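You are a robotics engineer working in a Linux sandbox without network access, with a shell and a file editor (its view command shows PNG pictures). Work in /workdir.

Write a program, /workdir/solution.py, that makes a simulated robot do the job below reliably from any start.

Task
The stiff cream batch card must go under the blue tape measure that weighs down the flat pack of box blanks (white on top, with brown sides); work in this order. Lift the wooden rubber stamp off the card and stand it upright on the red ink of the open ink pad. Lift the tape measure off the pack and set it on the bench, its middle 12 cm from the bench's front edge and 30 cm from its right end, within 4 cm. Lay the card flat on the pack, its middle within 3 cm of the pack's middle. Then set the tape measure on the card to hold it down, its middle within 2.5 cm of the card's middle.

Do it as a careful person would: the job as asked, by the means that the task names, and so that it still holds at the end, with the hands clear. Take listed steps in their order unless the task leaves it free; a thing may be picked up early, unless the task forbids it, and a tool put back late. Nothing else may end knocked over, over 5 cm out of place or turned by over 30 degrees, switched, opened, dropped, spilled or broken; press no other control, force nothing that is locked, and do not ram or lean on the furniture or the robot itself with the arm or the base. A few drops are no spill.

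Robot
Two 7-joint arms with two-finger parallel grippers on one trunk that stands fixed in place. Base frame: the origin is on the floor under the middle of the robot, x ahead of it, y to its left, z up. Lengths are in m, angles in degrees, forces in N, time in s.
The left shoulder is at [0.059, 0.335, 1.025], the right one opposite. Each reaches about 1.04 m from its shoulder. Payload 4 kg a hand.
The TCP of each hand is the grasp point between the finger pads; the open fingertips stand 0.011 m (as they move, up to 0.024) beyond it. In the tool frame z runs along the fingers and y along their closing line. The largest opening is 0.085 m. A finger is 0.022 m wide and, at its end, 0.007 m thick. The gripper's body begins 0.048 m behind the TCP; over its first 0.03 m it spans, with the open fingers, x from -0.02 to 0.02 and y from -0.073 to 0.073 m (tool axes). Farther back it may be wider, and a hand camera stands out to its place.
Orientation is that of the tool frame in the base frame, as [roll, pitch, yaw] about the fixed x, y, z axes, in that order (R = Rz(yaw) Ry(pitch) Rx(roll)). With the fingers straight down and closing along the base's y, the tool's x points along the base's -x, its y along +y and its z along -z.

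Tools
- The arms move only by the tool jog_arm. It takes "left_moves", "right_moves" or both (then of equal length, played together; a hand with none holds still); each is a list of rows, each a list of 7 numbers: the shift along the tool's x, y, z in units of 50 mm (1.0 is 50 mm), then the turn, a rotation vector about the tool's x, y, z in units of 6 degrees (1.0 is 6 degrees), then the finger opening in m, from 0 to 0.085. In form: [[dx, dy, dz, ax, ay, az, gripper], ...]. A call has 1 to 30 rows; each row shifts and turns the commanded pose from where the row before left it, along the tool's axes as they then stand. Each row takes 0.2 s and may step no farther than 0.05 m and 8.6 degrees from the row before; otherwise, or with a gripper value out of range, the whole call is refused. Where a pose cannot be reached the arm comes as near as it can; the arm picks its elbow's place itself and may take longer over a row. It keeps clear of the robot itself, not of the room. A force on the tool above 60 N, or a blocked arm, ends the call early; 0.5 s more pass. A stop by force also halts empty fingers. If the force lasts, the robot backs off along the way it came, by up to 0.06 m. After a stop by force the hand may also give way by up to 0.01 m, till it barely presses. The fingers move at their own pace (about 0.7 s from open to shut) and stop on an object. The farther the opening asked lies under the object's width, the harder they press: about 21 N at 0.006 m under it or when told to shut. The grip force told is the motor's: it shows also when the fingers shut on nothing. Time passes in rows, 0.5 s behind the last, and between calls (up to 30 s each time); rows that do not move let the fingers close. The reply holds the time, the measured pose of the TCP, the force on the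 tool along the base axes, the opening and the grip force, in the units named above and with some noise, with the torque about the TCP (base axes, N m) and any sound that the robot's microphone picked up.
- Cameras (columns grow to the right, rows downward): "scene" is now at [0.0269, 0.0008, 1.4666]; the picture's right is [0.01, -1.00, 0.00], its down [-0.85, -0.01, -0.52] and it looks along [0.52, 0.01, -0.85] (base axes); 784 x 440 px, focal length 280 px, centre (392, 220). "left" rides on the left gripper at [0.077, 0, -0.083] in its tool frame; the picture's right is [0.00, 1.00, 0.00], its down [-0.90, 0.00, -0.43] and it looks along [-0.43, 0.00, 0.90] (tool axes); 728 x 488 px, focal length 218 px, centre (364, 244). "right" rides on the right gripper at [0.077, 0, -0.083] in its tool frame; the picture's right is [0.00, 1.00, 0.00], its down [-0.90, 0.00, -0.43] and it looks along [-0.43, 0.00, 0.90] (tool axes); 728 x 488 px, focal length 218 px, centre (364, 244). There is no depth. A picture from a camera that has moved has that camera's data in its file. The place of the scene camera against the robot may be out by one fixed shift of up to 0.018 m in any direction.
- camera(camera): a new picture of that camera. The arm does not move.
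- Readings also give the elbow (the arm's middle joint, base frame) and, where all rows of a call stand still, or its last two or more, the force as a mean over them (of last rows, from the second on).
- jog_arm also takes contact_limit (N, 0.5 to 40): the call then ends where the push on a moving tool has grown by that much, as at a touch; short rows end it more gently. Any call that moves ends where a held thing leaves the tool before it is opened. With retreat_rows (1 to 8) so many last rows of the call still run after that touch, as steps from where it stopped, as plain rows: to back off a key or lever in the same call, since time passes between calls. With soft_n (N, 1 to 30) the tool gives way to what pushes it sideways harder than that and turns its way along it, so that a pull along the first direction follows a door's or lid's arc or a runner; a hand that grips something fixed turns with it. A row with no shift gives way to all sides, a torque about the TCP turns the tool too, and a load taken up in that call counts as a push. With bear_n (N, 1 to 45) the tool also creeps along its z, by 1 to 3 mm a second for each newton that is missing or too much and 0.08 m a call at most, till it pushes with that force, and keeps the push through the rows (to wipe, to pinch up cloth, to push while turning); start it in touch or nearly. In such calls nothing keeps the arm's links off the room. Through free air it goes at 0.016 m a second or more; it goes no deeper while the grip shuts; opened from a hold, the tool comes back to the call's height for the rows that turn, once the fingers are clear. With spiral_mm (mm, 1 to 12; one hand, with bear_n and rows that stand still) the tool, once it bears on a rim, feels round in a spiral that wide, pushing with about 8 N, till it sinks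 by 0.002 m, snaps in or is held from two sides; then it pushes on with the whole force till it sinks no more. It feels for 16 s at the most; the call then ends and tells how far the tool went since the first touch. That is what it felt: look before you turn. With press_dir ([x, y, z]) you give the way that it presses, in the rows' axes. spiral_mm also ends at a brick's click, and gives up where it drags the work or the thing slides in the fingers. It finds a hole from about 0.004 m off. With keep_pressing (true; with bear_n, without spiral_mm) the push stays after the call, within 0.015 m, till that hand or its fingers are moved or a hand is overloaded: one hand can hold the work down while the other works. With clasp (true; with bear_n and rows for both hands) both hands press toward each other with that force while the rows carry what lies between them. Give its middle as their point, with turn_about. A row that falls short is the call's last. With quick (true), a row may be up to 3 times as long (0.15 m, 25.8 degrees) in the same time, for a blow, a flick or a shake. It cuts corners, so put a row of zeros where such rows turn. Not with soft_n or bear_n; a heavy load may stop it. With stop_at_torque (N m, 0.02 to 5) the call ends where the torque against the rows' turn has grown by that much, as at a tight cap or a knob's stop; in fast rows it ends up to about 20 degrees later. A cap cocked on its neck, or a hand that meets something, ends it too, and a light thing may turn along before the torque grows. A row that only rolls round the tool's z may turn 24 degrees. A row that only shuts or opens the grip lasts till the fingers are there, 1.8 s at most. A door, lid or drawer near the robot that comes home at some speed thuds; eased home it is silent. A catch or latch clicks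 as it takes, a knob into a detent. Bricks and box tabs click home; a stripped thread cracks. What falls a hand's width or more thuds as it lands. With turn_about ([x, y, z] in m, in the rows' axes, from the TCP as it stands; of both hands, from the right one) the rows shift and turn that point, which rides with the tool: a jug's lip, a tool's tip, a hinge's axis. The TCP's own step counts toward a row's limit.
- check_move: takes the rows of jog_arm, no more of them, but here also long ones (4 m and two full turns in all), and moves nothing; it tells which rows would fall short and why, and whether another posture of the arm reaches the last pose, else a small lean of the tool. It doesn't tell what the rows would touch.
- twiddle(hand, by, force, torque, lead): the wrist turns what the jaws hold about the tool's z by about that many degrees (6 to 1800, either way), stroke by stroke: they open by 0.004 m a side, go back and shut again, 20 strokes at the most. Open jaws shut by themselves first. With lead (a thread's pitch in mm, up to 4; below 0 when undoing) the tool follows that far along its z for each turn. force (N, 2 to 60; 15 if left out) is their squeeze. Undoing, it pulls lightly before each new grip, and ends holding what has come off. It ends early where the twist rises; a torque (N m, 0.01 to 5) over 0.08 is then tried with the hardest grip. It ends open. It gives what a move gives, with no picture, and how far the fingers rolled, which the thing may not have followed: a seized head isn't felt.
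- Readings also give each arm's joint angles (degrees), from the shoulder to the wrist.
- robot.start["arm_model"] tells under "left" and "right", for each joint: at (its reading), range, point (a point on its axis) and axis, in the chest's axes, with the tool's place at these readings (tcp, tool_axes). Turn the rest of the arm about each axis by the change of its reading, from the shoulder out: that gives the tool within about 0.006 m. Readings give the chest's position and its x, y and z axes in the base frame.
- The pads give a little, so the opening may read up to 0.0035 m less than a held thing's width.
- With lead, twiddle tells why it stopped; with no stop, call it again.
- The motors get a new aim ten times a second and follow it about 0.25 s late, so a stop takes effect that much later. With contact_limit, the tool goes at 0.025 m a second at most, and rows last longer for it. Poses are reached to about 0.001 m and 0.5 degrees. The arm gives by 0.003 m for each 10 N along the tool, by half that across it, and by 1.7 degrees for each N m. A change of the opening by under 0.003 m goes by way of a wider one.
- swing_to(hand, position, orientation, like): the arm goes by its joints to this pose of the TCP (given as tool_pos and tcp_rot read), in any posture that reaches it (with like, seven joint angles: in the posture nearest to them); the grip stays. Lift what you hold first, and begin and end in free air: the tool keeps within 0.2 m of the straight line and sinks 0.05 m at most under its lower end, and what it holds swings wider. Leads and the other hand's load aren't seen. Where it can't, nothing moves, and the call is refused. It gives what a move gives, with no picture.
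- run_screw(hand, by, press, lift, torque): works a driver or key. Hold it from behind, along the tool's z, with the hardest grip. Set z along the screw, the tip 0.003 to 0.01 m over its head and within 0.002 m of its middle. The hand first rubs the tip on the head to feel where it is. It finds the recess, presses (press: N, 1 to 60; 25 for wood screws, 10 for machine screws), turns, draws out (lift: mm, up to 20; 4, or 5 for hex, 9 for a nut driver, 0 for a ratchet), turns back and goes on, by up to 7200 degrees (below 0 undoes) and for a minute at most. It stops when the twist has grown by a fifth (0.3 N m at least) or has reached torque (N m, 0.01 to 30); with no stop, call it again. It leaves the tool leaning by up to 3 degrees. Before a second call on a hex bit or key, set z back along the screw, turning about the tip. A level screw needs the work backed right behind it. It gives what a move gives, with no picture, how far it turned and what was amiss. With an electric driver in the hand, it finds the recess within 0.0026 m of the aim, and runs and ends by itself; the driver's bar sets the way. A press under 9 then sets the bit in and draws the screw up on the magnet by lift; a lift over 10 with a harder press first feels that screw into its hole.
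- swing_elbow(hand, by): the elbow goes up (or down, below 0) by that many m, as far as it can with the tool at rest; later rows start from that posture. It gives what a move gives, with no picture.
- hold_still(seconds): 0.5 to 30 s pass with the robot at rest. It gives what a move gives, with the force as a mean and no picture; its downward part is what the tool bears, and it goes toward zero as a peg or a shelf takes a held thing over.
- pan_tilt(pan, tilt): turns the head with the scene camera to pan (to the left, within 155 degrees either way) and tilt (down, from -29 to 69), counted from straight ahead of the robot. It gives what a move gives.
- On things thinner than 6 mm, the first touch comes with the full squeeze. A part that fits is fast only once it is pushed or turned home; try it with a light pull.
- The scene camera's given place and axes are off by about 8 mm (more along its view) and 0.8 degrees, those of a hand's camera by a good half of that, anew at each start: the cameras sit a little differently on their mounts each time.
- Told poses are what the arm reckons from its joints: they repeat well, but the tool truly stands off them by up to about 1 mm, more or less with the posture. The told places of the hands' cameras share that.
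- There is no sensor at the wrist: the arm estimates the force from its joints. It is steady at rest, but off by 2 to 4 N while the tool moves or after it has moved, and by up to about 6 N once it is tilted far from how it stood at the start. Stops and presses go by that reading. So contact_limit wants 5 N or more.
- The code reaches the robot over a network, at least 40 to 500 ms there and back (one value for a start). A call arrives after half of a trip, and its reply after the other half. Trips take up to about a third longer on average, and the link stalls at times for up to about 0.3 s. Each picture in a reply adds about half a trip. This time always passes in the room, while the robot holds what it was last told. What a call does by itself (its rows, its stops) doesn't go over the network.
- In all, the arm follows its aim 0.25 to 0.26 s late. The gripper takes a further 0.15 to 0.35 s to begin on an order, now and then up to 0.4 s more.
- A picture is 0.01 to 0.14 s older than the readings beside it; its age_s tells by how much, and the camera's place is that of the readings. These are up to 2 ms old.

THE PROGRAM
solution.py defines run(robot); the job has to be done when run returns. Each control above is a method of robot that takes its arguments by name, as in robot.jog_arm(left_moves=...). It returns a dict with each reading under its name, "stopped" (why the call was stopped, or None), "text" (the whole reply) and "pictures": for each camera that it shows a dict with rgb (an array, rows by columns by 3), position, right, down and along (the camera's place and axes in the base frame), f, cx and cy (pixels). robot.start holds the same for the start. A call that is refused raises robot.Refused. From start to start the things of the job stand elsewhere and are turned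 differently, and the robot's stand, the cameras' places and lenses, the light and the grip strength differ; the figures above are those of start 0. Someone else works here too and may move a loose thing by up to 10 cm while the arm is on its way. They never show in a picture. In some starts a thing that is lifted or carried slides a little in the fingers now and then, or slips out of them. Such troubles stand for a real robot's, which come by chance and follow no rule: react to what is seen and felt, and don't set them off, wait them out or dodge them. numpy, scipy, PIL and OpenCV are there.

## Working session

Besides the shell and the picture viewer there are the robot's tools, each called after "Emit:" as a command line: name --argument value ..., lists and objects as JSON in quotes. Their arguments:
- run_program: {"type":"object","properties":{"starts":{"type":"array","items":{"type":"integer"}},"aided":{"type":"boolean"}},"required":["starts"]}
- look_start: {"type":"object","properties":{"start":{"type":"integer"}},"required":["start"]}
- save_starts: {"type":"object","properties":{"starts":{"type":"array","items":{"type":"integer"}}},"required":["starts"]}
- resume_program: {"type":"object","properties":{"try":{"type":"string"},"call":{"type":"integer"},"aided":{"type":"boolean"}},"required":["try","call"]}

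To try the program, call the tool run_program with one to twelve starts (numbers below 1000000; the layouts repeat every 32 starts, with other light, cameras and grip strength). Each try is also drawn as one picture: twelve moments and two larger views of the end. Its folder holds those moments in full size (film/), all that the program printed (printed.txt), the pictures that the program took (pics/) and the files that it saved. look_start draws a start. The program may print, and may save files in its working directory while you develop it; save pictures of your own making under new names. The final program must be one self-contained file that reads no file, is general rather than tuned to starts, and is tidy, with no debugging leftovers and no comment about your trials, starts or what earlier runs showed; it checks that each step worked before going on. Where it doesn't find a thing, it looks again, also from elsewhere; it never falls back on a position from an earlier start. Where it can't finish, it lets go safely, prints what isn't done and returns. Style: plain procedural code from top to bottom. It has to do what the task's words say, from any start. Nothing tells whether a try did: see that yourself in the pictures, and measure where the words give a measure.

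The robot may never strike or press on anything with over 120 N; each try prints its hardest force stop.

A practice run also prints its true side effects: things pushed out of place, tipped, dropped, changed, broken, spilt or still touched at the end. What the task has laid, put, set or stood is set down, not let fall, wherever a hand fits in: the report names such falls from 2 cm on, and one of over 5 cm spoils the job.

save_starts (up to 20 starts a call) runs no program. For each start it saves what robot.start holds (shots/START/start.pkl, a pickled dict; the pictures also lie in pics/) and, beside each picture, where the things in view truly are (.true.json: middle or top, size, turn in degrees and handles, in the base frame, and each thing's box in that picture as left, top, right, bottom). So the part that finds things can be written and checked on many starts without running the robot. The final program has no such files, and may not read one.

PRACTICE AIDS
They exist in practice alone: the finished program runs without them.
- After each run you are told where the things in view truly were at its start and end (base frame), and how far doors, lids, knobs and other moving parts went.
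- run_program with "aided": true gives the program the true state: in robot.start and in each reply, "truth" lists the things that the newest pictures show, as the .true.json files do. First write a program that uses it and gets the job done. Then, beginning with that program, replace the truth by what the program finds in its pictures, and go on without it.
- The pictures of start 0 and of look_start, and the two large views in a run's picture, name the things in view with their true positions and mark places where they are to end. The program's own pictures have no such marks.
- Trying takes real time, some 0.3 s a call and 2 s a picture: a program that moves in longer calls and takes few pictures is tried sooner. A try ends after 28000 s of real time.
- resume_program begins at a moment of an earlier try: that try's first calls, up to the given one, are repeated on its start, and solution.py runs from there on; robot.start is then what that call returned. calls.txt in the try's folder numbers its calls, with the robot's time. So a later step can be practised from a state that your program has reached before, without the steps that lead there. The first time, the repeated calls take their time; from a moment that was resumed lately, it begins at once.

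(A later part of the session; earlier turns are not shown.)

Emit:
run_program --starts '[500,501,502,503,504,505,506,507,508,509,510,511]' --aided false

```text
start 500: the program ran to its end; ended at 360 s after 217 calls; force stops 0; side effects: none; picture: runs/039_start500/film.png
truly, at the start (base frame, m): rubber stamp middle [0.64, -0.08, 0.82], turned -90.0 degrees; pad top [0.83, -0.228, 0.794], turned 3.0 degrees; tape measure middle [0.7, 0.16, 0.853], turned -90.0 degrees; checking bench top top [0.69, 0.25, 0.78], turned -90.0 degrees; batch card middle [0.64, -0.08, 0.78], turned -90.0 degrees; pack of box blanks middle [0.7, 0.2, 0.8], turned 0.0 degrees; ink pad middle [0.828, -0.192, 0.788], turned 3.0 degrees
truly, at the end (base frame, m): rubber stamp middle [0.834, -0.227, 0.833], turned -175.0 degrees; pad top [0.83, -0.228, 0.794], turned 3.0 degrees; tape measure middle [0.698, 0.184, 0.854], turned -58.0 degrees; checking bench top top [0.69, 0.25, 0.78], turned -90.0 degrees; batch card middle [0.698, 0.187, 0.82], turned -89.0 degrees; pack of box blanks middle [0.7, 0.2, 0.8], turned 0.0 degrees
truly, parts that move: sample box flap turns from 0 (shut) to 150 (open) degrees: -0 at the start, -0 to -0 on the way, -0 at the end; empty bulb box flap turns from 0 (shut) to 150 (open) degrees: 125 at the start, 125 to 125 on the way, 125 at the end; empty bulb box flap turns from 0 (shut) to 150 (open) degrees: 125 at the start, 125 to 125 on the way, 125 at the end; print button slides from 0 (shut) to 4 (open) mm: -0 at the start, -0 to -0 on the way, -0 at the end; empty bulb box flap turns from 0 (shut) to 150 (open) degrees: 125 at the start, 125 to 125 on the way, 125 at the end; voltage dial turns from 0 (shut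) to 120 (open) degrees: 60 at the start, 60 to 60 on the way, 60 at the end; spray bottle trigger turns from 0 (shut) to 20 (open) degrees: -0 at the start, -0 to -0 on the way, -0 at the end
Done.

start 501: the program ran to its end; ended at 308 s after 201 calls; force stops 0; side effects: none; picture: runs/039_start501/film.png
truly, at the start (base frame, m): rubber stamp middle [0.54, -0.03, 0.82], turned -90.0 degrees; pad top [0.661, -0.181, 0.794], turned -61.0 degrees; tape measure middle [0.6, 0.21, 0.853], turned -90.0 degrees; checking bench top top [0.59, 0.3, 0.78], turned -90.0 degrees; batch card middle [0.54, -0.03, 0.78], turned -90.0 degrees; pack of box blanks middle [0.6, 0.25, 0.8], turned 0.0 degrees; ink pad middle [0.693, -0.163, 0.788], turned -61.0 degrees; sample box flap middle [0.767, 0.13, 0.876], turned to -0.0 degrees (shut 0.0, open 150.0)
truly, at the end (base frame, m): rubber stamp middle [0.663, -0.18, 0.833], turned -61.0 degrees; pad top [0.661, -0.181, 0.794], turned -61.0 degrees; tape measure middle [0.598, 0.236, 0.854], turned -120.0 degrees; checking bench top top [0.59, 0.3, 0.78], turned -90.0 degrees; batch card middle [0.598, 0.235, 0.82], turned -91.0 degrees; pack of box blanks middle [0.6, 0.25, 0.8], turned 0.0 degrees; light bulb middle [0.769, 0.477, 0.83], turned -70.0 degrees; light bulb middle [0.769, 0.539, 0.83], turned -90.0 degrees; empty bulb box flap middle [0.813, 0.29, 0.901], turned to 125.0 degrees (shut 0.0, open 150.0); empty bulb box middle [0.77, 0.29, 0.828], turned -90.0 degrees; sponge middle [0.78, -0.38, 0.796]; light bulb middle [0.769, 0.601, 0.83], turned -110.0 degrees; ink pad middle [0.693, -0.163, 0.788], turned -61.0 degrees; empty bulb box flap middle [0.813, 0.21, 0.901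], turned to 125.0 degrees (shut 0.0, open 150.0); empty bulb box middle [0.77, 0.21, 0.828], turned -90.0 degrees
truly, parts that move: sample box flap turns from 0 (shut) to 150 (open) degrees: -0 at the start, -0 to -0 on the way, -0 at the end; empty bulb box flap turns from 0 (shut) to 150 (open) degrees: 125 at the start, 125 to 125 on the way, 125 at the end; empty bulb box flap turns from 0 (shut) to 150 (open) degrees: 125 at the start, 125 to 125 on the way, 125 at the end; empty bulb box flap turns from 0 (shut) to 150 (open) degrees: 125 at the start, 125 to 125 on the way, 125 at the end; print button slides from 0 (shut) to 4 (open) mm: -0 at the start, -0 to -0 on the way, -0 at the end
Done.

start 502: the program ran to its end; ended at 419 s after 209 calls; force stops 0; side effects: none; picture: runs/039_start502/film.png
truly, at the start (base frame, m): rubber stamp middle [0.64, 0.02, 0.82], turned -90.0 degrees; pad top [0.775, -0.058, 0.794], turned -146.0 degrees; tape measure middle [0.7, 0.26, 0.853], turned -90.0 degrees; checking bench top top [0.69, 0.35, 0.78], turned -90.0 degrees; batch card middle [0.64, 0.02, 0.78], turned -90.0 degrees; pack of box blanks middle [0.7, 0.3, 0.8], turned 0.0 degrees; ink pad middle [0.795, -0.088, 0.788], turned -146.0 degrees
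truly, at the end (base frame, m): rubber stamp middle [0.774, -0.057, 0.833], turned -145.0 degrees; pad top [0.775, -0.058, 0.794], turned -146.0 degrees; tape measure middle [0.697, 0.283, 0.854], turned -30.0 degrees; checking bench top top [0.69, 0.35, 0.78], turned -90.0 degrees; batch card middle [0.698, 0.284, 0.82], turned -90.0 degrees; pack of box blanks middle [0.7, 0.3, 0.8], turned 0.0 degrees
truly, parts that move: sample box flap turns from 0 (shut) to 150 (open) degrees: -0 at the start, -0 to -0 on the way, -0 at the end; empty bulb box flap turns from 0 (shut) to 150 (open) degrees: 125 at the start, 125 to 125 on the way, 125 at the end; empty bulb box flap turns from 0 (shut) to 150 (open) degrees: 125 at the start, 125 to 125 on the way, 125 at the end; empty bulb box flap turns from 0 (shut) to 150 (open) degrees: 125 at the start, 125 to 125 on the way, 125 at the end; voltage dial turns from 0 (shut) to 120 (open) degrees: 60 at the start, 60 to 60 on the way, 60 at the end
Done.

start 503: the program ran to its end; ended at 365 s after 232 calls; force stops 0; side effects: none; picture: runs/039_start503/film.png
truly, at the start (base frame, m): rubber stamp middle [0.59, -0.03, 0.82], turned -90.0 degrees; pad top [0.794, -0.122, 0.794], turned -166.0 degrees; tape measure middle [0.65, 0.21, 0.853], turned -90.0 degrees; checking bench top top [0.64, 0.3, 0.78], turned -90.0 degrees; batch card middle [0.59, -0.03, 0.78], turned -90.0 degrees; pack of box blanks middle [0.65, 0.25, 0.8], turned 0.0 degrees; sample box flap middle [0.817, 0.13, 0.876], turned to -0.0 degrees (shut 0.0, open 150.0); empty bulb box middle [0.82, 0.21, 0.828], turned -90.0 degrees; empty bulb box flap middle [0.863, 0.21, 0.901], turned to 125.0 degrees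 (shut 0.0, open 150.0); empty bulb box middle [0.82, 0.29, 0.828], turned -90.0 degrees; empty bulb box flap middle [0.863, 0.29, 0.901], turned to 125.0 degrees (shut 0.0, open 150.0); sample box middle [0.82, 0.13, 0.828], turned -90.0 degrees
truly, at the end (base frame, m): rubber stamp middle [0.792, -0.121, 0.833], turned -166.0 degrees; pad top [0.794, -0.122, 0.794], turned -166.0 degrees; tape measure middle [0.647, 0.236, 0.854], turned -121.0 degrees; checking bench top top [0.64, 0.3, 0.78], turned -90.0 degrees; batch card middle [0.648, 0.234, 0.82], turned -91.0 degrees; pack of box blanks middle [0.65, 0.25, 0.8], turned 0.0 degrees; light bulb middle [0.819, 0.477, 0.83], turned -70.0 degrees; light bulb middle [0.819, 0.539, 0.83], turned -90.0 degrees
truly, parts that move: sample box flap turns from 0 (shut) to 150 (open) degrees: -0 at the start, -0 to -0 on the way, -0 at the end; empty bulb box flap turns from 0 (shut) to 150 (open) degrees: 125 at the start, 125 to 125 on the way, 125 at the end; empty bulb box flap turns from 0 (shut) to 150 (open) degrees: 125 at the start, 125 to 125 on the way, 125 at the end; empty bulb box flap turns from 0 (shut) to 150 (open) degrees: 125 at the start, 125 to 125 on the way, 125 at the end; print button slides from 0 (shut) to 4 (open) mm: -0 at the start, -0 to -0 on the way, -0 at the end; voltage dial turns from 0 (shut) to 120 (open) degrees: 60 at the start, 60 to 60 on the way, 60 at the end
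Done.

start 504: the program ran to its end; ended at 333 s after 217 calls; force stops 0; side effects: none; picture: runs/039_start504/film.png
truly, at the start (base frame, m): rubber stamp middle [0.59, 0.02, 0.82], turned -90.0 degrees; pad top [0.779, -0.003, 0.794], turned 170.0 degrees; tape measure middle [0.65, 0.26, 0.853], turned -90.0 degrees; checking bench top top [0.64, 0.35, 0.78], turned -90.0 degrees; batch card middle [0.59, 0.02, 0.78], turned -90.0 degrees; pack of box blanks middle [0.65, 0.3, 0.8], turned 0.0 degrees
truly, at the end (base frame, m): rubber stamp middle [0.781, -0.006, 0.833], turned -10.0 degrees; pad top [0.779, -0.003, 0.794], turned 170.0 degrees; tape measure middle [0.65, 0.282, 0.854], turned -60.0 degrees; checking bench top top [0.64, 0.35, 0.78], turned -90.0 degrees; batch card middle [0.65, 0.283, 0.82], turned -91.0 degrees; pack of box blanks middle [0.65, 0.3, 0.8], turned 0.0 degrees; light bulb middle [0.819, 0.527, 0.83], turned -70.0 degrees; empty bulb box flap middle [0.863, 0.34, 0.901], turned to 125.0 degrees (shut 0.0, open 150.0); empty bulb box middle [0.82, 0.34, 0.828], turned -90.0 degrees
truly, parts that move: sample box flap turns from 0 (shut) to 150 (open) degrees: -0 at the start, -0 to -0 on the way, -0 at the end; empty bulb box flap turns from 0 (shut) to 150 (open) degrees: 125 at the start, 125 to 125 on the way, 125 at the end; empty bulb box flap turns from 0 (shut) to 150 (open) degrees: 125 at the start, 125 to 125 on the way, 125 at the end; empty bulb box flap turns from 0 (shut) to 150 (open) degrees: 125 at the start, 125 to 125 on the way, 125 at the end; print button slides from 0 (shut) to 4 (open) mm: -0 at the start, -0 to -0 on the way, -0 at the end; voltage dial turns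 from 0 (shut) to 120 (open) degrees: 60 at the start, 60 to 60 on the way, 60 at the end
Done.

start 505: the program ran to its end; ended at 326 s after 209 calls; force stops 0; side effects: none; picture: runs/039_start505/film.png
truly, at the start (base frame, m): rubber stamp middle [0.64, -0.03, 0.82], turned -90.0 degrees; pad top [0.755, -0.095, 0.794], turned -119.0 degrees; tape measure middle [0.7, 0.21, 0.853], turned -90.0 degrees; checking bench top top [0.69, 0.3, 0.78], turned -90.0 degrees; batch card middle [0.64, -0.03, 0.78], turned -90.0 degrees; pack of box blanks middle [0.7, 0.25, 0.8], turned 0.0 degrees; sample box flap middle [0.867, 0.13, 0.876], turned to -0.0 degrees (shut 0.0, open 150.0)
truly, at the end (base frame, m): rubber stamp middle [0.753, -0.095, 0.833], turned -119.0 degrees; pad top [0.755, -0.095, 0.794], turned -119.0 degrees; tape measure middle [0.7, 0.236, 0.854], turned -31.0 degrees; checking bench top top [0.69, 0.3, 0.78], turned -90.0 degrees; batch card middle [0.699, 0.235, 0.82], turned -90.0 degrees; pack of box blanks middle [0.7, 0.25, 0.8], turned 0.0 degrees
truly, parts that move: sample box flap turns from 0 (shut) to 150 (open) degrees: -0 at the start, -0 to -0 on the way, -0 at the end; empty bulb box flap turns from 0 (shut) to 150 (open) degrees: 125 at the start, 125 to 125 on the way, 125 at the end; empty bulb box flap turns from 0 (shut) to 150 (open) degrees: 125 at the start, 125 to 125 on the way, 125 at the end; empty bulb box flap turns from 0 (shut) to 150 (open) degrees: 125 at the start, 125 to 125 on the way, 125 at the end; voltage dial turns from 0 (shut) to 120 (open) degrees: 60 at the start, 60 to 60 on the way, 60 at the end; print button slides from 0 (shut) to 4 (open) mm: -0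 at the start, -0 to -0 on the way, -0 at the end
Done.

start 506: the program ran to its end; ended at 378 s after 222 calls; force stops 0; side effects: none; picture: runs/039_start506/film.png
truly, at the start (base frame, m): rubber stamp middle [0.54, -0.08, 0.82], turned -90.0 degrees; pad top [0.76, -0.238, 0.794], turned -165.0 degrees; tape measure middle [0.6, 0.16, 0.853], turned -90.0 degrees; checking bench top top [0.59, 0.25, 0.78], turned -90.0 degrees; batch card middle [0.54, -0.08, 0.78], turned -90.0 degrees; pack of box blanks middle [0.6, 0.2, 0.8], turned 0.0 degrees; sample box flap middle [0.767, 0.08, 0.876], turned to -0.0 degrees (shut 0.0, open 150.0); ink pad middle [0.769, -0.273, 0.788], turned -165.0 degrees; sample box middle [0.77, 0.08, 0.828], turned -90.0 degrees; empty bulb box flap middle [0.813, 0.16, 0.901], turned to 125.0 degrees (shut 0.0, open 150.0); empty bulb box middle [0.77, 0.16, 0.828], turned -90.0 degrees; empty bulb box flap middle [0.813, 0.24, 0.901], turned to 125.0 degrees (shut 0.0, open 150.0); empty bulb box middle [0.77, 0.24, 0.828], turned -90.0 degrees; sponge middle [0.78, -0.43, 0.796]
truly, at the end (base frame, m): rubber stamp middle [0.761, -0.239, 0.833], turned -165.0 degrees; pad top [0.76, -0.238, 0.794], turned -165.0 degrees; tape measure middle [0.599, 0.186, 0.854], turned -121.0 degrees; checking bench top top [0.59, 0.25, 0.78], turned -90.0 degrees; batch card middle [0.601, 0.184, 0.82], turned -91.0 degrees; pack of box blanks middle [0.6, 0.2, 0.8], turned 0.0 degrees; light bulb middle [0.769, 0.427, 0.83], turned -70.0 degrees; light bulb middle [0.769, 0.489, 0.83], turned -90.0 degrees; light bulb middle [0.769, 0.551, 0.83], turned -110.0 degrees; sponge middle [0.78, -0.43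, 0.796]; empty bulb box flap middle [0.813, 0.24, 0.901], turned to 125.0 degrees (shut 0.0, open 150.0); light bulb middle [0.769, 0.613, 0.83], turned -130.0 degrees; empty bulb box middle [0.77, 0.24, 0.828], turned -90.0 degrees; bulb tray middle [0.8, 0.52, 0.795], turned -90.0 degrees; ink pad middle [0.769, -0.273, 0.788], turned -165.0 degrees
truly, parts that move: sample box flap turns from 0 (shut) to 150 (open) degrees: -0 at the start, -0 to -0 on the way, -0 at the end; empty bulb box flap turns from 0 (shut) to 150 (open) degrees: 125 at the start, 125 to 125 on the way, 125 at the end; empty bulb box flap turns from 0 (shut) to 150 (open) degrees: 125 at the start, 125 to 125 on the way, 125 at the end; empty bulb box flap turns from 0 (shut) to 150 (open) degrees: 125 at the start, 125 to 125 on the way, 125 at the end; print button slides from 0 (shut) to 4 (open) mm: -0 at the start, -0 to -0 on the way, -0 at the end
Done.

start 507: the program ran to its end; ended at 371 s after 216 calls; force stops 0; side effects: none; picture: runs/039_start507/film.png
truly, at the start (base frame, m): rubber stamp middle [0.59, -0.03, 0.82], turned -90.0 degrees; pad top [0.764, -0.168, 0.794], turned 86.0 degrees; tape measure middle [0.65, 0.21, 0.853], turned -90.0 degrees; checking bench top top [0.64, 0.3, 0.78], turned -90.0 degrees; batch card middle [0.59, -0.03, 0.78], turned -90.0 degrees; pack of box blanks middle [0.65, 0.25, 0.8], turned 0.0 degrees; ink pad middle [0.728, -0.165, 0.788], turned 86.0 degrees; sample box flap middle [0.817, 0.13, 0.876], turned to -0.0 degrees (shut 0.0, open 150.0)
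truly, at the end (base frame, m): rubber stamp middle [0.766, -0.166, 0.833], turned -94.0 degrees; pad top [0.764, -0.168, 0.794], turned 86.0 degrees; tape measure middle [0.651, 0.234, 0.854], turned -60.0 degrees; checking bench top top [0.64, 0.3, 0.78], turned -90.0 degrees; batch card middle [0.65, 0.237, 0.82], turned -89.0 degrees; pack of box blanks middle [0.65, 0.25, 0.8], turned 0.0 degrees; light bulb middle [0.819, 0.477, 0.83], turned -70.0 degrees; light bulb middle [0.819, 0.539, 0.83], turned -90.0 degrees; empty bulb box flap middle [0.863, 0.29, 0.901], turned to 125.0 degrees (shut 0.0, open 150.0)
truly, parts that move: sample box flap turns from 0 (shut) to 150 (open) degrees: -0 at the start, -0 to -0 on the way, -0 at the end; empty bulb box flap turns from 0 (shut) to 150 (open) degrees: 125 at the start, 125 to 125 on the way, 125 at the end; empty bulb box flap turns from 0 (shut) to 150 (open) degrees: 125 at the start, 125 to 125 on the way, 125 at the end; print button slides from 0 (shut) to 4 (open) mm: -0 at the start, -0 to -0 on the way, -0 at the end; empty bulb box flap turns from 0 (shut) to 150 (open) degrees: 125 at the start, 125 to 125 on the way, 125 at the end; spray bottle trigger turns from 0 (shut) to 20 (open) degrees: -0 at the start, -0 to -0 on the way, -0 at the end
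Done.

start 508: the program ran to its end; ended at 330 s after 204 calls; force stops 0; side effects: none; picture: runs/039_start508/film.png
truly, at the start (base frame, m): rubber stamp middle [0.54, -0.03, 0.82], turned -90.0 degrees; pad top [0.741, -0.132, 0.794], turned 150.0 degrees; tape measure middle [0.6, 0.21, 0.853], turned -90.0 degrees; checking bench top top [0.59, 0.3, 0.78], turned -90.0 degrees; batch card middle [0.54, -0.03, 0.78], turned -90.0 degrees; pack of box blanks middle [0.6, 0.25, 0.8], turned 0.0 degrees; ink pad middle [0.723, -0.163, 0.788], turned 150.0 degrees; sample box flap middle [0.767, 0.13, 0.876], turned to -0.0 degrees (shut 0.0, open 150.0)
truly, at the end (base frame, m): rubber stamp middle [0.743, -0.133, 0.833], turned -32.0 degrees; pad top [0.741, -0.132, 0.794], turned 150.0 degrees; tape measure middle [0.602, 0.239, 0.854], turned -120.0 degrees; checking bench top top [0.59, 0.3, 0.78], turned -90.0 degrees; batch card middle [0.602, 0.236, 0.82], turned -90.0 degrees; pack of box blanks middle [0.6, 0.25, 0.8], turned 0.0 degrees; light bulb middle [0.769, 0.477, 0.83], turned -70.0 degrees; light bulb middle [0.769, 0.539, 0.83], turned -90.0 degrees; empty bulb box flap middle [0.813, 0.29, 0.901], turned to 125.0 degrees (shut 0.0, open 150.0); empty bulb box middle [0.77, 0.29, 0.828], turned -90.0 degrees; sponge middle [0.78, -0.38, 0.796]; light bulb middle [0.769, 0.601, 0.83], turned -110.0 degrees; empty bulb box flap middle [0.813, 0.21, 0.901], turned to 125.0 degrees (shut 0.0, open 150.0); empty bulb box middle [0.77, 0.21, 0.828], turned -90.0 degrees
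truly, parts that move: sample box flap turns from 0 (shut) to 150 (open) degrees: -0 at the start, -0 to -0 on the way, -0 at the end; empty bulb box flap turns from 0 (shut) to 150 (open) degrees: 125 at the start, 125 to 125 on the way, 125 at the end; empty bulb box flap turns from 0 (shut) to 150 (open) degrees: 125 at the start, 125 to 125 on the way, 125 at the end; empty bulb box flap turns from 0 (shut) to 150 (open) degrees: 125 at the start, 125 to 125 on the way, 125 at the end; print button slides from 0 (shut) to 4 (open) mm: -0 at the start, -0 to -0 on the way, -0 at the end; spray bottle trigger turns from 0 (shut) to 20 (open) degrees: -0 at the start, -0 to -0 on the way, -0 at the end; voltage dial turns from 0 (shut) to 120 (open) degrees: 60 at the start, 60 to 60 on the way, 60 at the end
Done.

start 509: the program ran to its end; ended at 318 s after 205 calls; force stops 0; side effects: none; picture: runs/039_start509/film.png
truly, at the start (base frame, m): rubber stamp middle [0.59, -0.03, 0.82], turned -90.0 degrees; pad top [0.707, -0.148, 0.794], turned -88.0 degrees; tape measure middle [0.65, 0.21, 0.853], turned -90.0 degrees; checking bench top top [0.64, 0.3, 0.78], turned -90.0 degrees; batch card middle [0.59, -0.03, 0.78], turned -90.0 degrees; pack of box blanks middle [0.65, 0.25, 0.8], turned 0.0 degrees; sample box flap middle [0.817, 0.13, 0.876], turned to -0.0 degrees (shut 0.0, open 150.0)
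truly, at the end (base frame, m): rubber stamp middle [0.708, -0.147, 0.833], turned -89.0 degrees; pad top [0.707, -0.148, 0.794], turned -88.0 degrees; tape measure middle [0.651, 0.234, 0.854], turned -60.0 degrees; checking bench top top [0.64, 0.3, 0.78], turned -90.0 degrees; batch card middle [0.651, 0.235, 0.82], turned -90.0 degrees; pack of box blanks middle [0.65, 0.25, 0.8], turned 0.0 degrees; light bulb middle [0.819, 0.477, 0.83], turned -70.0 degrees; light bulb middle [0.819, 0.539, 0.83], turned -90.0 degrees
truly, parts that move: sample box flap turns from 0 (shut) to 150 (open) degrees: -0 at the start, -0 to -0 on the way, -0 at the end; empty bulb box flap turns from 0 (shut) to 150 (open) degrees: 125 at the start, 125 to 125 on the way, 125 at the end; empty bulb box flap turns from 0 (shut) to 150 (open) degrees: 125 at the start, 125 to 125 on the way, 125 at the end; empty bulb box flap turns from 0 (shut) to 150 (open) degrees: 125 at the start, 125 to 125 on the way, 125 at the end; print button slides from 0 (shut) to 4 (open) mm: -0 at the start, -0 to -0 on the way, -0 at the end; voltage dial turns from 0 (shut) to 120 (open) degrees: 60 at the start, 60 to 60 on the way, 60 at the end
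Done.

start 510: the program ran to its end; ended at 406 s after 235 calls; force stops 0; side effects: none; picture: runs/039_start510/film.png
truly, at the start (base frame, m): rubber stamp middle [0.59, 0.02, 0.82], turned -90.0 degrees; pad top [0.716, -0.139, 0.794], turned -135.0 degrees; tape measure middle [0.65, 0.26, 0.853], turned -90.0 degrees; checking bench top top [0.64, 0.35, 0.78], turned -90.0 degrees; batch card middle [0.59, 0.02, 0.78], turned -90.0 degrees; pack of box blanks middle [0.65, 0.3, 0.8], turned 0.0 degrees; ink pad middle [0.742, -0.165, 0.788], turned -135.0 degrees; sample box flap middle [0.817, 0.18, 0.876], turned to -0.0 degrees (shut 0.0, open 150.0); empty bulb box flap middle [0.863, 0.26, 0.901], turned to 125.0 degrees (shut 0.0, open 150.0); empty bulb box flap middle [0.863, 0.34, 0.901], turned to 125.0 degrees (shut 0.0, open 150.0); empty bulb box middle [0.82, 0.26, 0.828], turned -90.0 degrees; empty bulb box middle [0.82, 0.34, 0.828], turned -90.0 degrees
truly, at the end (base frame, m): rubber stamp middle [0.718, -0.14, 0.833], turned -135.0 degrees; pad top [0.716, -0.139, 0.794], turned -135.0 degrees; tape measure middle [0.654, 0.284, 0.854], turned -61.0 degrees; checking bench top top [0.64, 0.35, 0.78], turned -90.0 degrees; batch card middle [0.654, 0.285, 0.82], turned -90.0 degrees; pack of box blanks middle [0.65, 0.3, 0.8], turned 0.0 degrees; light bulb middle [0.819, 0.527, 0.83], turned -70.0 degrees; empty bulb box flap middle [0.863, 0.34, 0.901], turned to 125.0 degrees (shut 0.0, open 150.0); empty bulb box middle [0.82, 0.34, 0.828], turned -90.0 degrees
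truly, parts that move: sample box flap turns from 0 (shut) to 150 (open) degrees: -0 at the start, -0 to -0 on the way, -0 at the end; empty bulb box flap turns from 0 (shut) to 150 (open) degrees: 125 at the start, 125 to 125 on the way, 125 at the end; empty bulb box flap turns from 0 (shut) to 150 (open) degrees: 125 at the start, 125 to 125 on the way, 125 at the end; empty bulb box flap turns from 0 (shut) to 150 (open) degrees: 125 at the start, 125 to 125 on the way, 125 at the end; print button slides from 0 (shut) to 4 (open) mm: -0 at the start, -0 to -0 on the way, -0 at the end; voltage dial turns from 0 (shut) to 120 (open) degrees: 60 at the start, 60 to 60 on the way, 60 at the end; tester's switch turns from 0 (shut) to 90 (open) degrees: 0 at the start, 0 to 0 on the way, 0 at the end
Done.

start 511: the program ran to its end; ended at 414 s after 247 calls; force stops 0; side effects: none; picture: runs/039_start511/film.png
truly, at the start (base frame, m): rubber stamp middle [0.64, -0.03, 0.82], turned -90.0 degrees; pad top [0.822, -0.17, 0.794], turned 21.0 degrees; tape measure middle [0.7, 0.21, 0.853], turned -90.0 degrees; checking bench top top [0.69, 0.3, 0.78], turned -90.0 degrees; batch card middle [0.64, -0.03, 0.78], turned -90.0 degrees; pack of box blanks middle [0.7, 0.25, 0.8], turned 0.0 degrees; ink pad middle [0.809, -0.136, 0.788], turned 21.0 degrees
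truly, at the end (base frame, m): rubber stamp middle [0.821, -0.168, 0.833], turned -158.0 degrees; pad top [0.822, -0.17, 0.794], turned 21.0 degrees; tape measure middle [0.608, 0.101, 0.796], turned -162.0 degrees; checking bench top top [0.69, 0.3, 0.78], turned -90.0 degrees; batch card middle [0.697, 0.236, 0.82], turned -90.0 degrees; pack of box blanks middle [0.7, 0.25, 0.8], turned 0.0 degrees
truly, parts that move: sample box flap turns from 0 (shut) to 150 (open) degrees: -0 at the start, -0 to -0 on the way, -0 at the end; empty bulb box flap turns from 0 (shut) to 150 (open) degrees: 125 at the start, 125 to 125 on the way, 125 at the end; empty bulb box flap turns from 0 (shut) to 150 (open) degrees: 125 at the start, 125 to 125 on the way, 125 at the end; empty bulb box flap turns from 0 (shut) to 150 (open) degrees: 125 at the start, 125 to 125 on the way, 125 at the end; print button slides from 0 (shut) to 4 (open) mm: -0 at the start, -0 to -0 on the way, -0 at the end; spray bottle trigger turns from 0 (shut) to 20 (open) degrees: -0 at the start, -0 to -0 on the way, -0 at the end; voltage dial turns from 0 (shut) to 120 (open) degrees: 60 at the start, 60 to 60 on the way, 60 at the end
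Stopped: cannot see the tape
Not done: the tape measure on the card.
```

```bash
cd /workdir && cp solution.py final_v2.py && ls runs/039_start511 runs/039_start511/pics | head -100; tail -70 runs/039_start511/calls.txt | cut -c1-200
```

```text
runs/039_start511:
calls.txt
film
film.png
pics
printed.txt
solution.py

runs/039_start511/pics:
000_left.json
000_left.png
000_right.json
000_right.png
000_scene.json
000_scene.png
005_left.json
005_left.png
006_right.json
006_right.png
010_left.json
010_left.png
012_left.json
012_left.png
015_left.json
015_left.png
019_right.json
019_right.png
022_right.json
022_right.png
024_right.json
024_right.png
028_right.json
028_right.png
031_left.json
031_left.png
032_right.json
032_right.png
038_right.json
038_right.png
040_right.json
040_right.png
042_right.json
042_right.png
045_right.json
045_right.png
047_right.json
047_right.png
049_right.json
049_right.png
051_right.json
051_right.png
052_right.json
052_right.png
055_right.json
055_right.png
057_right.json
057_right.png
058_left.json
058_left.png
059_right.json
059_right.png
067_right.json
067_right.png
072_left.json
072_left.png
074_left.json
074_left.png
075_right.json
075_right.png
081_left.json
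081_left.png
083_left.json
083_left.png
088_left.json
088_left.png
090_left.json
090_left.png
092_left.json
092_left.png
095_left.json
095_left.png
097_left.json
097_left.png
099_left.json
099_left.png
101_left.json
101_left.png
103_left.json
103_left.png
106_left.json
106_left.png
108_left.json
108_left.png
110_left.json
110_left.png
111_left.json
111_left.png
113_left.json
113_left.png
122_right.json
178 281.6 s jog_arm
179 282.4 s jog_arm
180 283.6 s jog_arm
181 287.2 s jog_arm
182 287.3 s camera
183 292.1 s jog_arm
184 292.2 s camera
185 295.5 s check_move
186 300.1 s jog_arm
187 300.9 s jog_arm
188 301.0 s camera
189 303.4 s jog_arm
190 303.5 s camera
191 303.7 s camera
192 307.1 s jog_arm
193 309.9 s jog_arm
194 310.1 s check_move
195 311.3 s jog_arm
196 311.4 s camera
197 312.7 s jog_arm
198 312.8 s camera
199 314.1 s jog_arm
200 314.2 s camera
201 315.6 s jog_arm
202 315.6 s camera
203 317.0 s jog_arm
204 317.1 s camera
205 318.4 s jog_arm
206 318.5 s camera
207 320.2 s jog_arm
208 320.3 s camera
209 321.8 s jog_arm
210 321.9 s camera
211 323.2 s jog_arm
212 323.3 s camera
213 324.6 s jog_arm
214 324.7 s camera
215 326.0 s jog_arm
216 328.4 s jog_arm
217 329.8 s jog_arm
218 332.2 s jog_arm
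219 332.3 s camera
220 336.8 s jog_arm
221 336.9 s camera
222 344.5 s jog_arm
223 344.6 s camera
224 351.4 s jog_arm
225 354.0 s jog_arm
226 356.7 s jog_arm
227 356.8 s camera
228 357.1 s camera
229 360.0 s jog_arm
230 363.1 s jog_arm
231 363.2 s camera
232 370.9 s jog_arm
233 374.3 s jog_arm
234 374.4 s camera
235 381.1 s jog_arm
236 384.2 s jog_arm
237 388.9 s jog_arm
238 389.1 s camera
239 389.3 s camera
240 392.6 s jog_arm
241 396.0 s jog_arm
242 396.1 s camera
243 403.4 s jog_arm
244 404.2 s jog_arm
245 407.6 s jog_arm
246 407.7 s camera
247 413.7 s jog_arm
```

View /workdir/runs/039_start511/film.png

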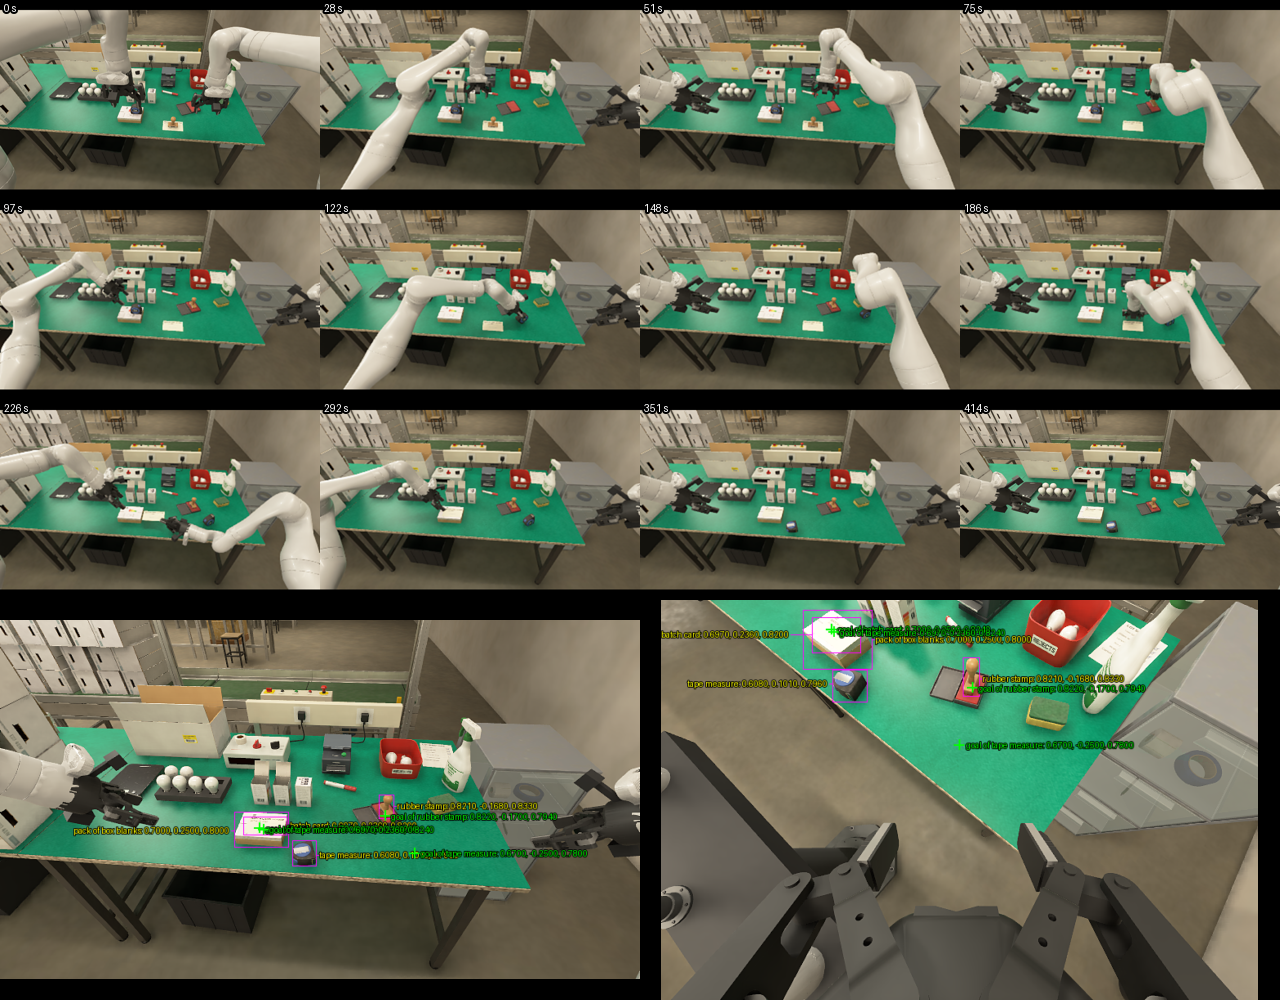

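```bash
cd /workdir && ls runs/039_start511/pics | grep png | tail -32 | paste -sd' '; cat mont.py | head -30; cat src/d_survey.py
```

```text
197_left.png 199_left.png 202_left.png 203_right.png 206_left.png 207_right.png 213_left.png 216_left.png 220_left.png 222_left.png 223_right.png 229_left.png 231_left.png 233_left.png 235_left.png 237_left.png 239_left.png 241_left.png 243_left.png 245_left.png 247_left.png 253_left.png 255_left.png 257_left.png 262_left.png 263_right.png 266_right.png 270_left.png 274_left.png 275_right.png 279_right.png 283_left.png
import cv2,numpy as np,sys
out=sys.argv[1]; cols=int(sys.argv[2]); sc=float(sys.argv[3])
ims=[]
for f in sys.argv[4:]:
    a=cv2.imread(f); b=np.zeros((488,728,3),np.uint8)
    if a.shape[:2]!=(488,728):
        k=min(728/a.shape[1],488/a.shape[0]); a=cv2.resize(a,None,fx=k,fy=k,interpolation=cv2.INTER_AREA)
    b[:a.shape[0],:a.shape[1]]=a[:488,:728]
    cv2.putText(b,f.split('/')[-1][:-4],(4,16),0,0.55,(0,255,255),2)
    ims.append(b)
while len(ims)%cols: ims.append(np.zeros_like(ims[0]))
m=np.vstack([np.hstack(ims[i:i+cols]) for i in range(0,len(ims),cols)])
cv2.imwrite(out,cv2.resize(m,None,fx=sc,fy=sc,interpolation=cv2.INTER_AREA))
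# ---------------------------------------------------------------- looking around

OVERVIEWS = ((0.2, 0, 32), (0.25, 25, 40), (0.3, -25, 25))      # the hands' y, bearing and lean
CALIBRATION_LOOKS = ((-60, 15), (60, 30), (150, 0))             # swing about the place and lean
CLOSE_LOOKS = ((0, 20), (60, 30), (-50, 20), (20, 10), (100, 15), (-20, 25), (45, 20))
MOUNT_PLAY = (0.008, 0.008, 0.008, 0.014, 0.014, 0.014)         # shifts and turns (rad) that weigh like a pixel
BENEATH = {"stamp": ("ink",), "card": ("pack",), "tape": ("pack", "card")}


def overview(job, y, bearing, lean):
    """A view of the whole bench from each hand."""
    for hand in HANDS:
        job["opening"][hand] = 0.085
        tcp = np.array([0.44, y * SIDE[hand], job["bench"]["at"][2] + 0.32])
        attitude = facing(hand, bearing * SIDE[hand], lean)
        if not travel(job, hand, tcp, attitude):
            swing(job, hand, tcp, attitude, PARKED_POSTURE)
    return [take_view(job, hand) for hand in HANDS]


def hover_over(job, hand, point, swing_by, lean, least_gap=0.2):
    """Point the fingers at a place from some way off, so that the camera sees it ahead of them."""
    attitude = facing(hand, bearing_to(hand, point) - swing_by * SIDE[hand], lean)
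    for gap in np.arange(least_gap, 0.35, 0.02):
        tcp = within_reach(hand, backed_off(point, attitude, gap), attitude)
        if crowding(job, [(tcp, attitude)], hand_balls(0.085)) == 0:
            break
    job["opening"][hand] = 0.085
    travel(job, hand, tcp, attitude)


def have_moved(job, *names):
    """A last look with both hands where they are. Only a clear change is noted and counts."""
    views = [take_view(job, hand) for hand in HANDS] if names else []
    moved = False
    for name in names:
        before = job["things"][name]
        now = sight(job, views, name)
        if now is None or now["likeness"] < LIKENESS_SURE or has_stayed(before, now, 0.02):
            job["things"][name] = before
        else:
            moved = True
    return moved


def find(job, name):
    """Look at the thing and at what it rests on, from ever new sides until a look bears out the one before."""
    things, views, missing = job["things"], [], [name]
    for attempt, (swing_by, lean) in enumerate(CLOSE_LOOKS):
        before = things[name]
        names = [n for n in BENEATH.get(name, ()) if distance(things[n]["at"], before["at"]) < 0.15] + [name]
        hand = sorted(HANDS, key=lambda h: distance(SHOULDER[h], before["at"]))[attempt in (3, 5)]
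        reading_print = "card" in names and card_is_lifted(job) and (name == "card" or name not in missing)
        stand_by(job, OTHER[hand])
        hover_over(job, hand, before["at"], swing_by, lean, 0.1 if reading_print else 0.2)
        views = [take_view(job, hand)] + views[:1]
        missing = [n for n in names if not sight(job, views, n)]
        if not missing and has_stayed(before, things[name], 0.02):
            return views[0]
        if missing and attempt in (2, 4):
            stand_by(job, hand)
            wide_views = overview(job, *OVERVIEWS[attempt // 4])
            for n in missing:
                sight(job, wide_views, n)
    raise GiveUp("cannot see the " + (missing or names)[-1])


def adjust_cameras(job, sightings):
    """Solve for the errors of the camera mounts and the bench's height.

    Each sighting is a view, a thing's name and the pixel of its middle. Returns the share of them that agree.
    """
    names = sorted({name for _, name, _ in sightings})

    def misses(x):
        places = {name: np.array([*x[13 + 2 * i:15 + 2 * i], x[12] + SIZE[name][2]]) for i, name in enumerate(names)}
        errors = dict(zip(HANDS, x[:12].reshape(2, 6)))
        seen = [to_pixels(mounted(view, errors[view["hand"]]), places[name]) - pixel for view, name, pixel in sightings]
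        return np.concatenate(seen + [x[:12] / np.tile(MOUNT_PLAY, 2)])

    guess = np.concatenate([np.zeros(12), job["bench"]["at"][2:]] + [job["things"][name]["at"][:2] for name in names])
    rough = least_squares(misses, guess, loss="soft_l1", f_scale=0.7, x_scale=0.005)
    solved = least_squares(misses, rough.x, loss="cauchy", f_scale=1.0, x_scale=0.005)
    job["mount"] = dict(zip(HANDS, solved.x[:12].reshape(2, 6)))
    rise = (solved.x[12] - job["bench"]["at"][2]) * UP
    for frame in [job["bench"], *job["things"].values()]:
        frame["at"] = frame["at"] + rise
    return np.mean(np.linalg.norm(solved.fun[:-12].reshape(-1, 2), axis=1) < 2.5)


def calibrate(job, views):
    """Correct the cameras by seeing the same things from several sides. Returns all the views, corrected."""
    things = job["things"]
    for hand, neighbour in (("left", "pack"), ("right", "ink")):
        stand_by(job, OTHER[hand])
        for swing_by, lean in CALIBRATION_LOOKS:
            hover_over(job, hand, 0.7 * things["card"]["at"] + 0.3 * things[neighbour]["at"], swing_by, lean, 0.22)
            views = views + [take_view(job, hand)]
    for _ in range(2):
        fits = [(view, fit([view], things[name])) for view in views for name in ("card", "pack", "ink")]
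        sightings = [(view, thing["name"], to_pixels(view, thing["at"] + SIZE[thing["name"]][2] * UP))
                     for view, thing in fits if thing["likeness"] > LIKENESS_SURE]
        agreeing = adjust_cameras(job, sightings) if len(sightings) >= 12 else 0.0
        views = [mounted(view, job["mount"][view["hand"]]) for view in views]
    return views, agreeing > 0.8


def map_clutter(job, views):
    """Points that fill whatever else stands on the bench: where no view sees through to the green."""
    open_pixels = []
    for view in views:
        known = silhouette(view, [part for thing in job["things"].values() for part in parts_of(thing)])
        open_pixels.append((view["masks"]["green"] | (cv2.dilate(known, np.ones((7, 7))) > 0)) * view["seen"])
    solid, points = True, [np.zeros(3)]
    for z in np.arange(0.005, 0.27, 0.01):
        grid = grid_of(job["bench"], np.arange(0.03, 0.6, 0.01), np.arange(0.02, 1.2, 0.01), z)
        times_seen = sum(sample(view, view["seen"], grid) > 0.99 for view in views)
        seen_through = sum(sample(view, image, grid) > 0.5 for view, image in zip(views, open_pixels))
        solid = solid & (times_seen >= 2) & (seen_through == 0)
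        points += list(grid[solid])
    job["clutter"] = cKDTree(points)


def seen_by_both(job, views, name):
    """The thing where two cameras that are not yet corrected roughly agree on it, or None."""
    best, best_score = None, 2.2 * LIKENESS_NEEDED
    for view, other in (views, views[::-1]):
        for thing, _ in candidates(job, [view], name):
            again = fit([other], thing)
            if distance(again["at"], thing["at"]) < 0.03 and thing["likeness"] + again["likeness"] > best_score:
                best, best_score = thing, thing["likeness"] + again["likeness"]
    return best


def survey(job):
    """Find the bench and the things, correct the cameras and map what else stands there."""
    for pose in 2 * OVERVIEWS:
        views = overview(job, *pose)
        bench = find_bench(views, job["bench"]["at"][2])
        if bench is None:
            continue
        job["bench"] = bench
        for name in ("pack", "ink", "card"):
            if thing := seen_by_both(job, views, name):
                job["things"][name] = thing
        if len(job["things"]) < 3:
            continue
        views, consistent = calibrate(job, views)
        job["bench"] = find_bench(views, job["bench"]["at"][2]) or bench
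        if consistent and all(sight(job, views, name) for name in ("pack", "ink", "card", "stamp", "tape")):
            map_clutter(job, views)
            return
        job["things"] = {}
        stand_by(job, "right")
    raise GiveUp("cannot make out the bench and the things on it")
```

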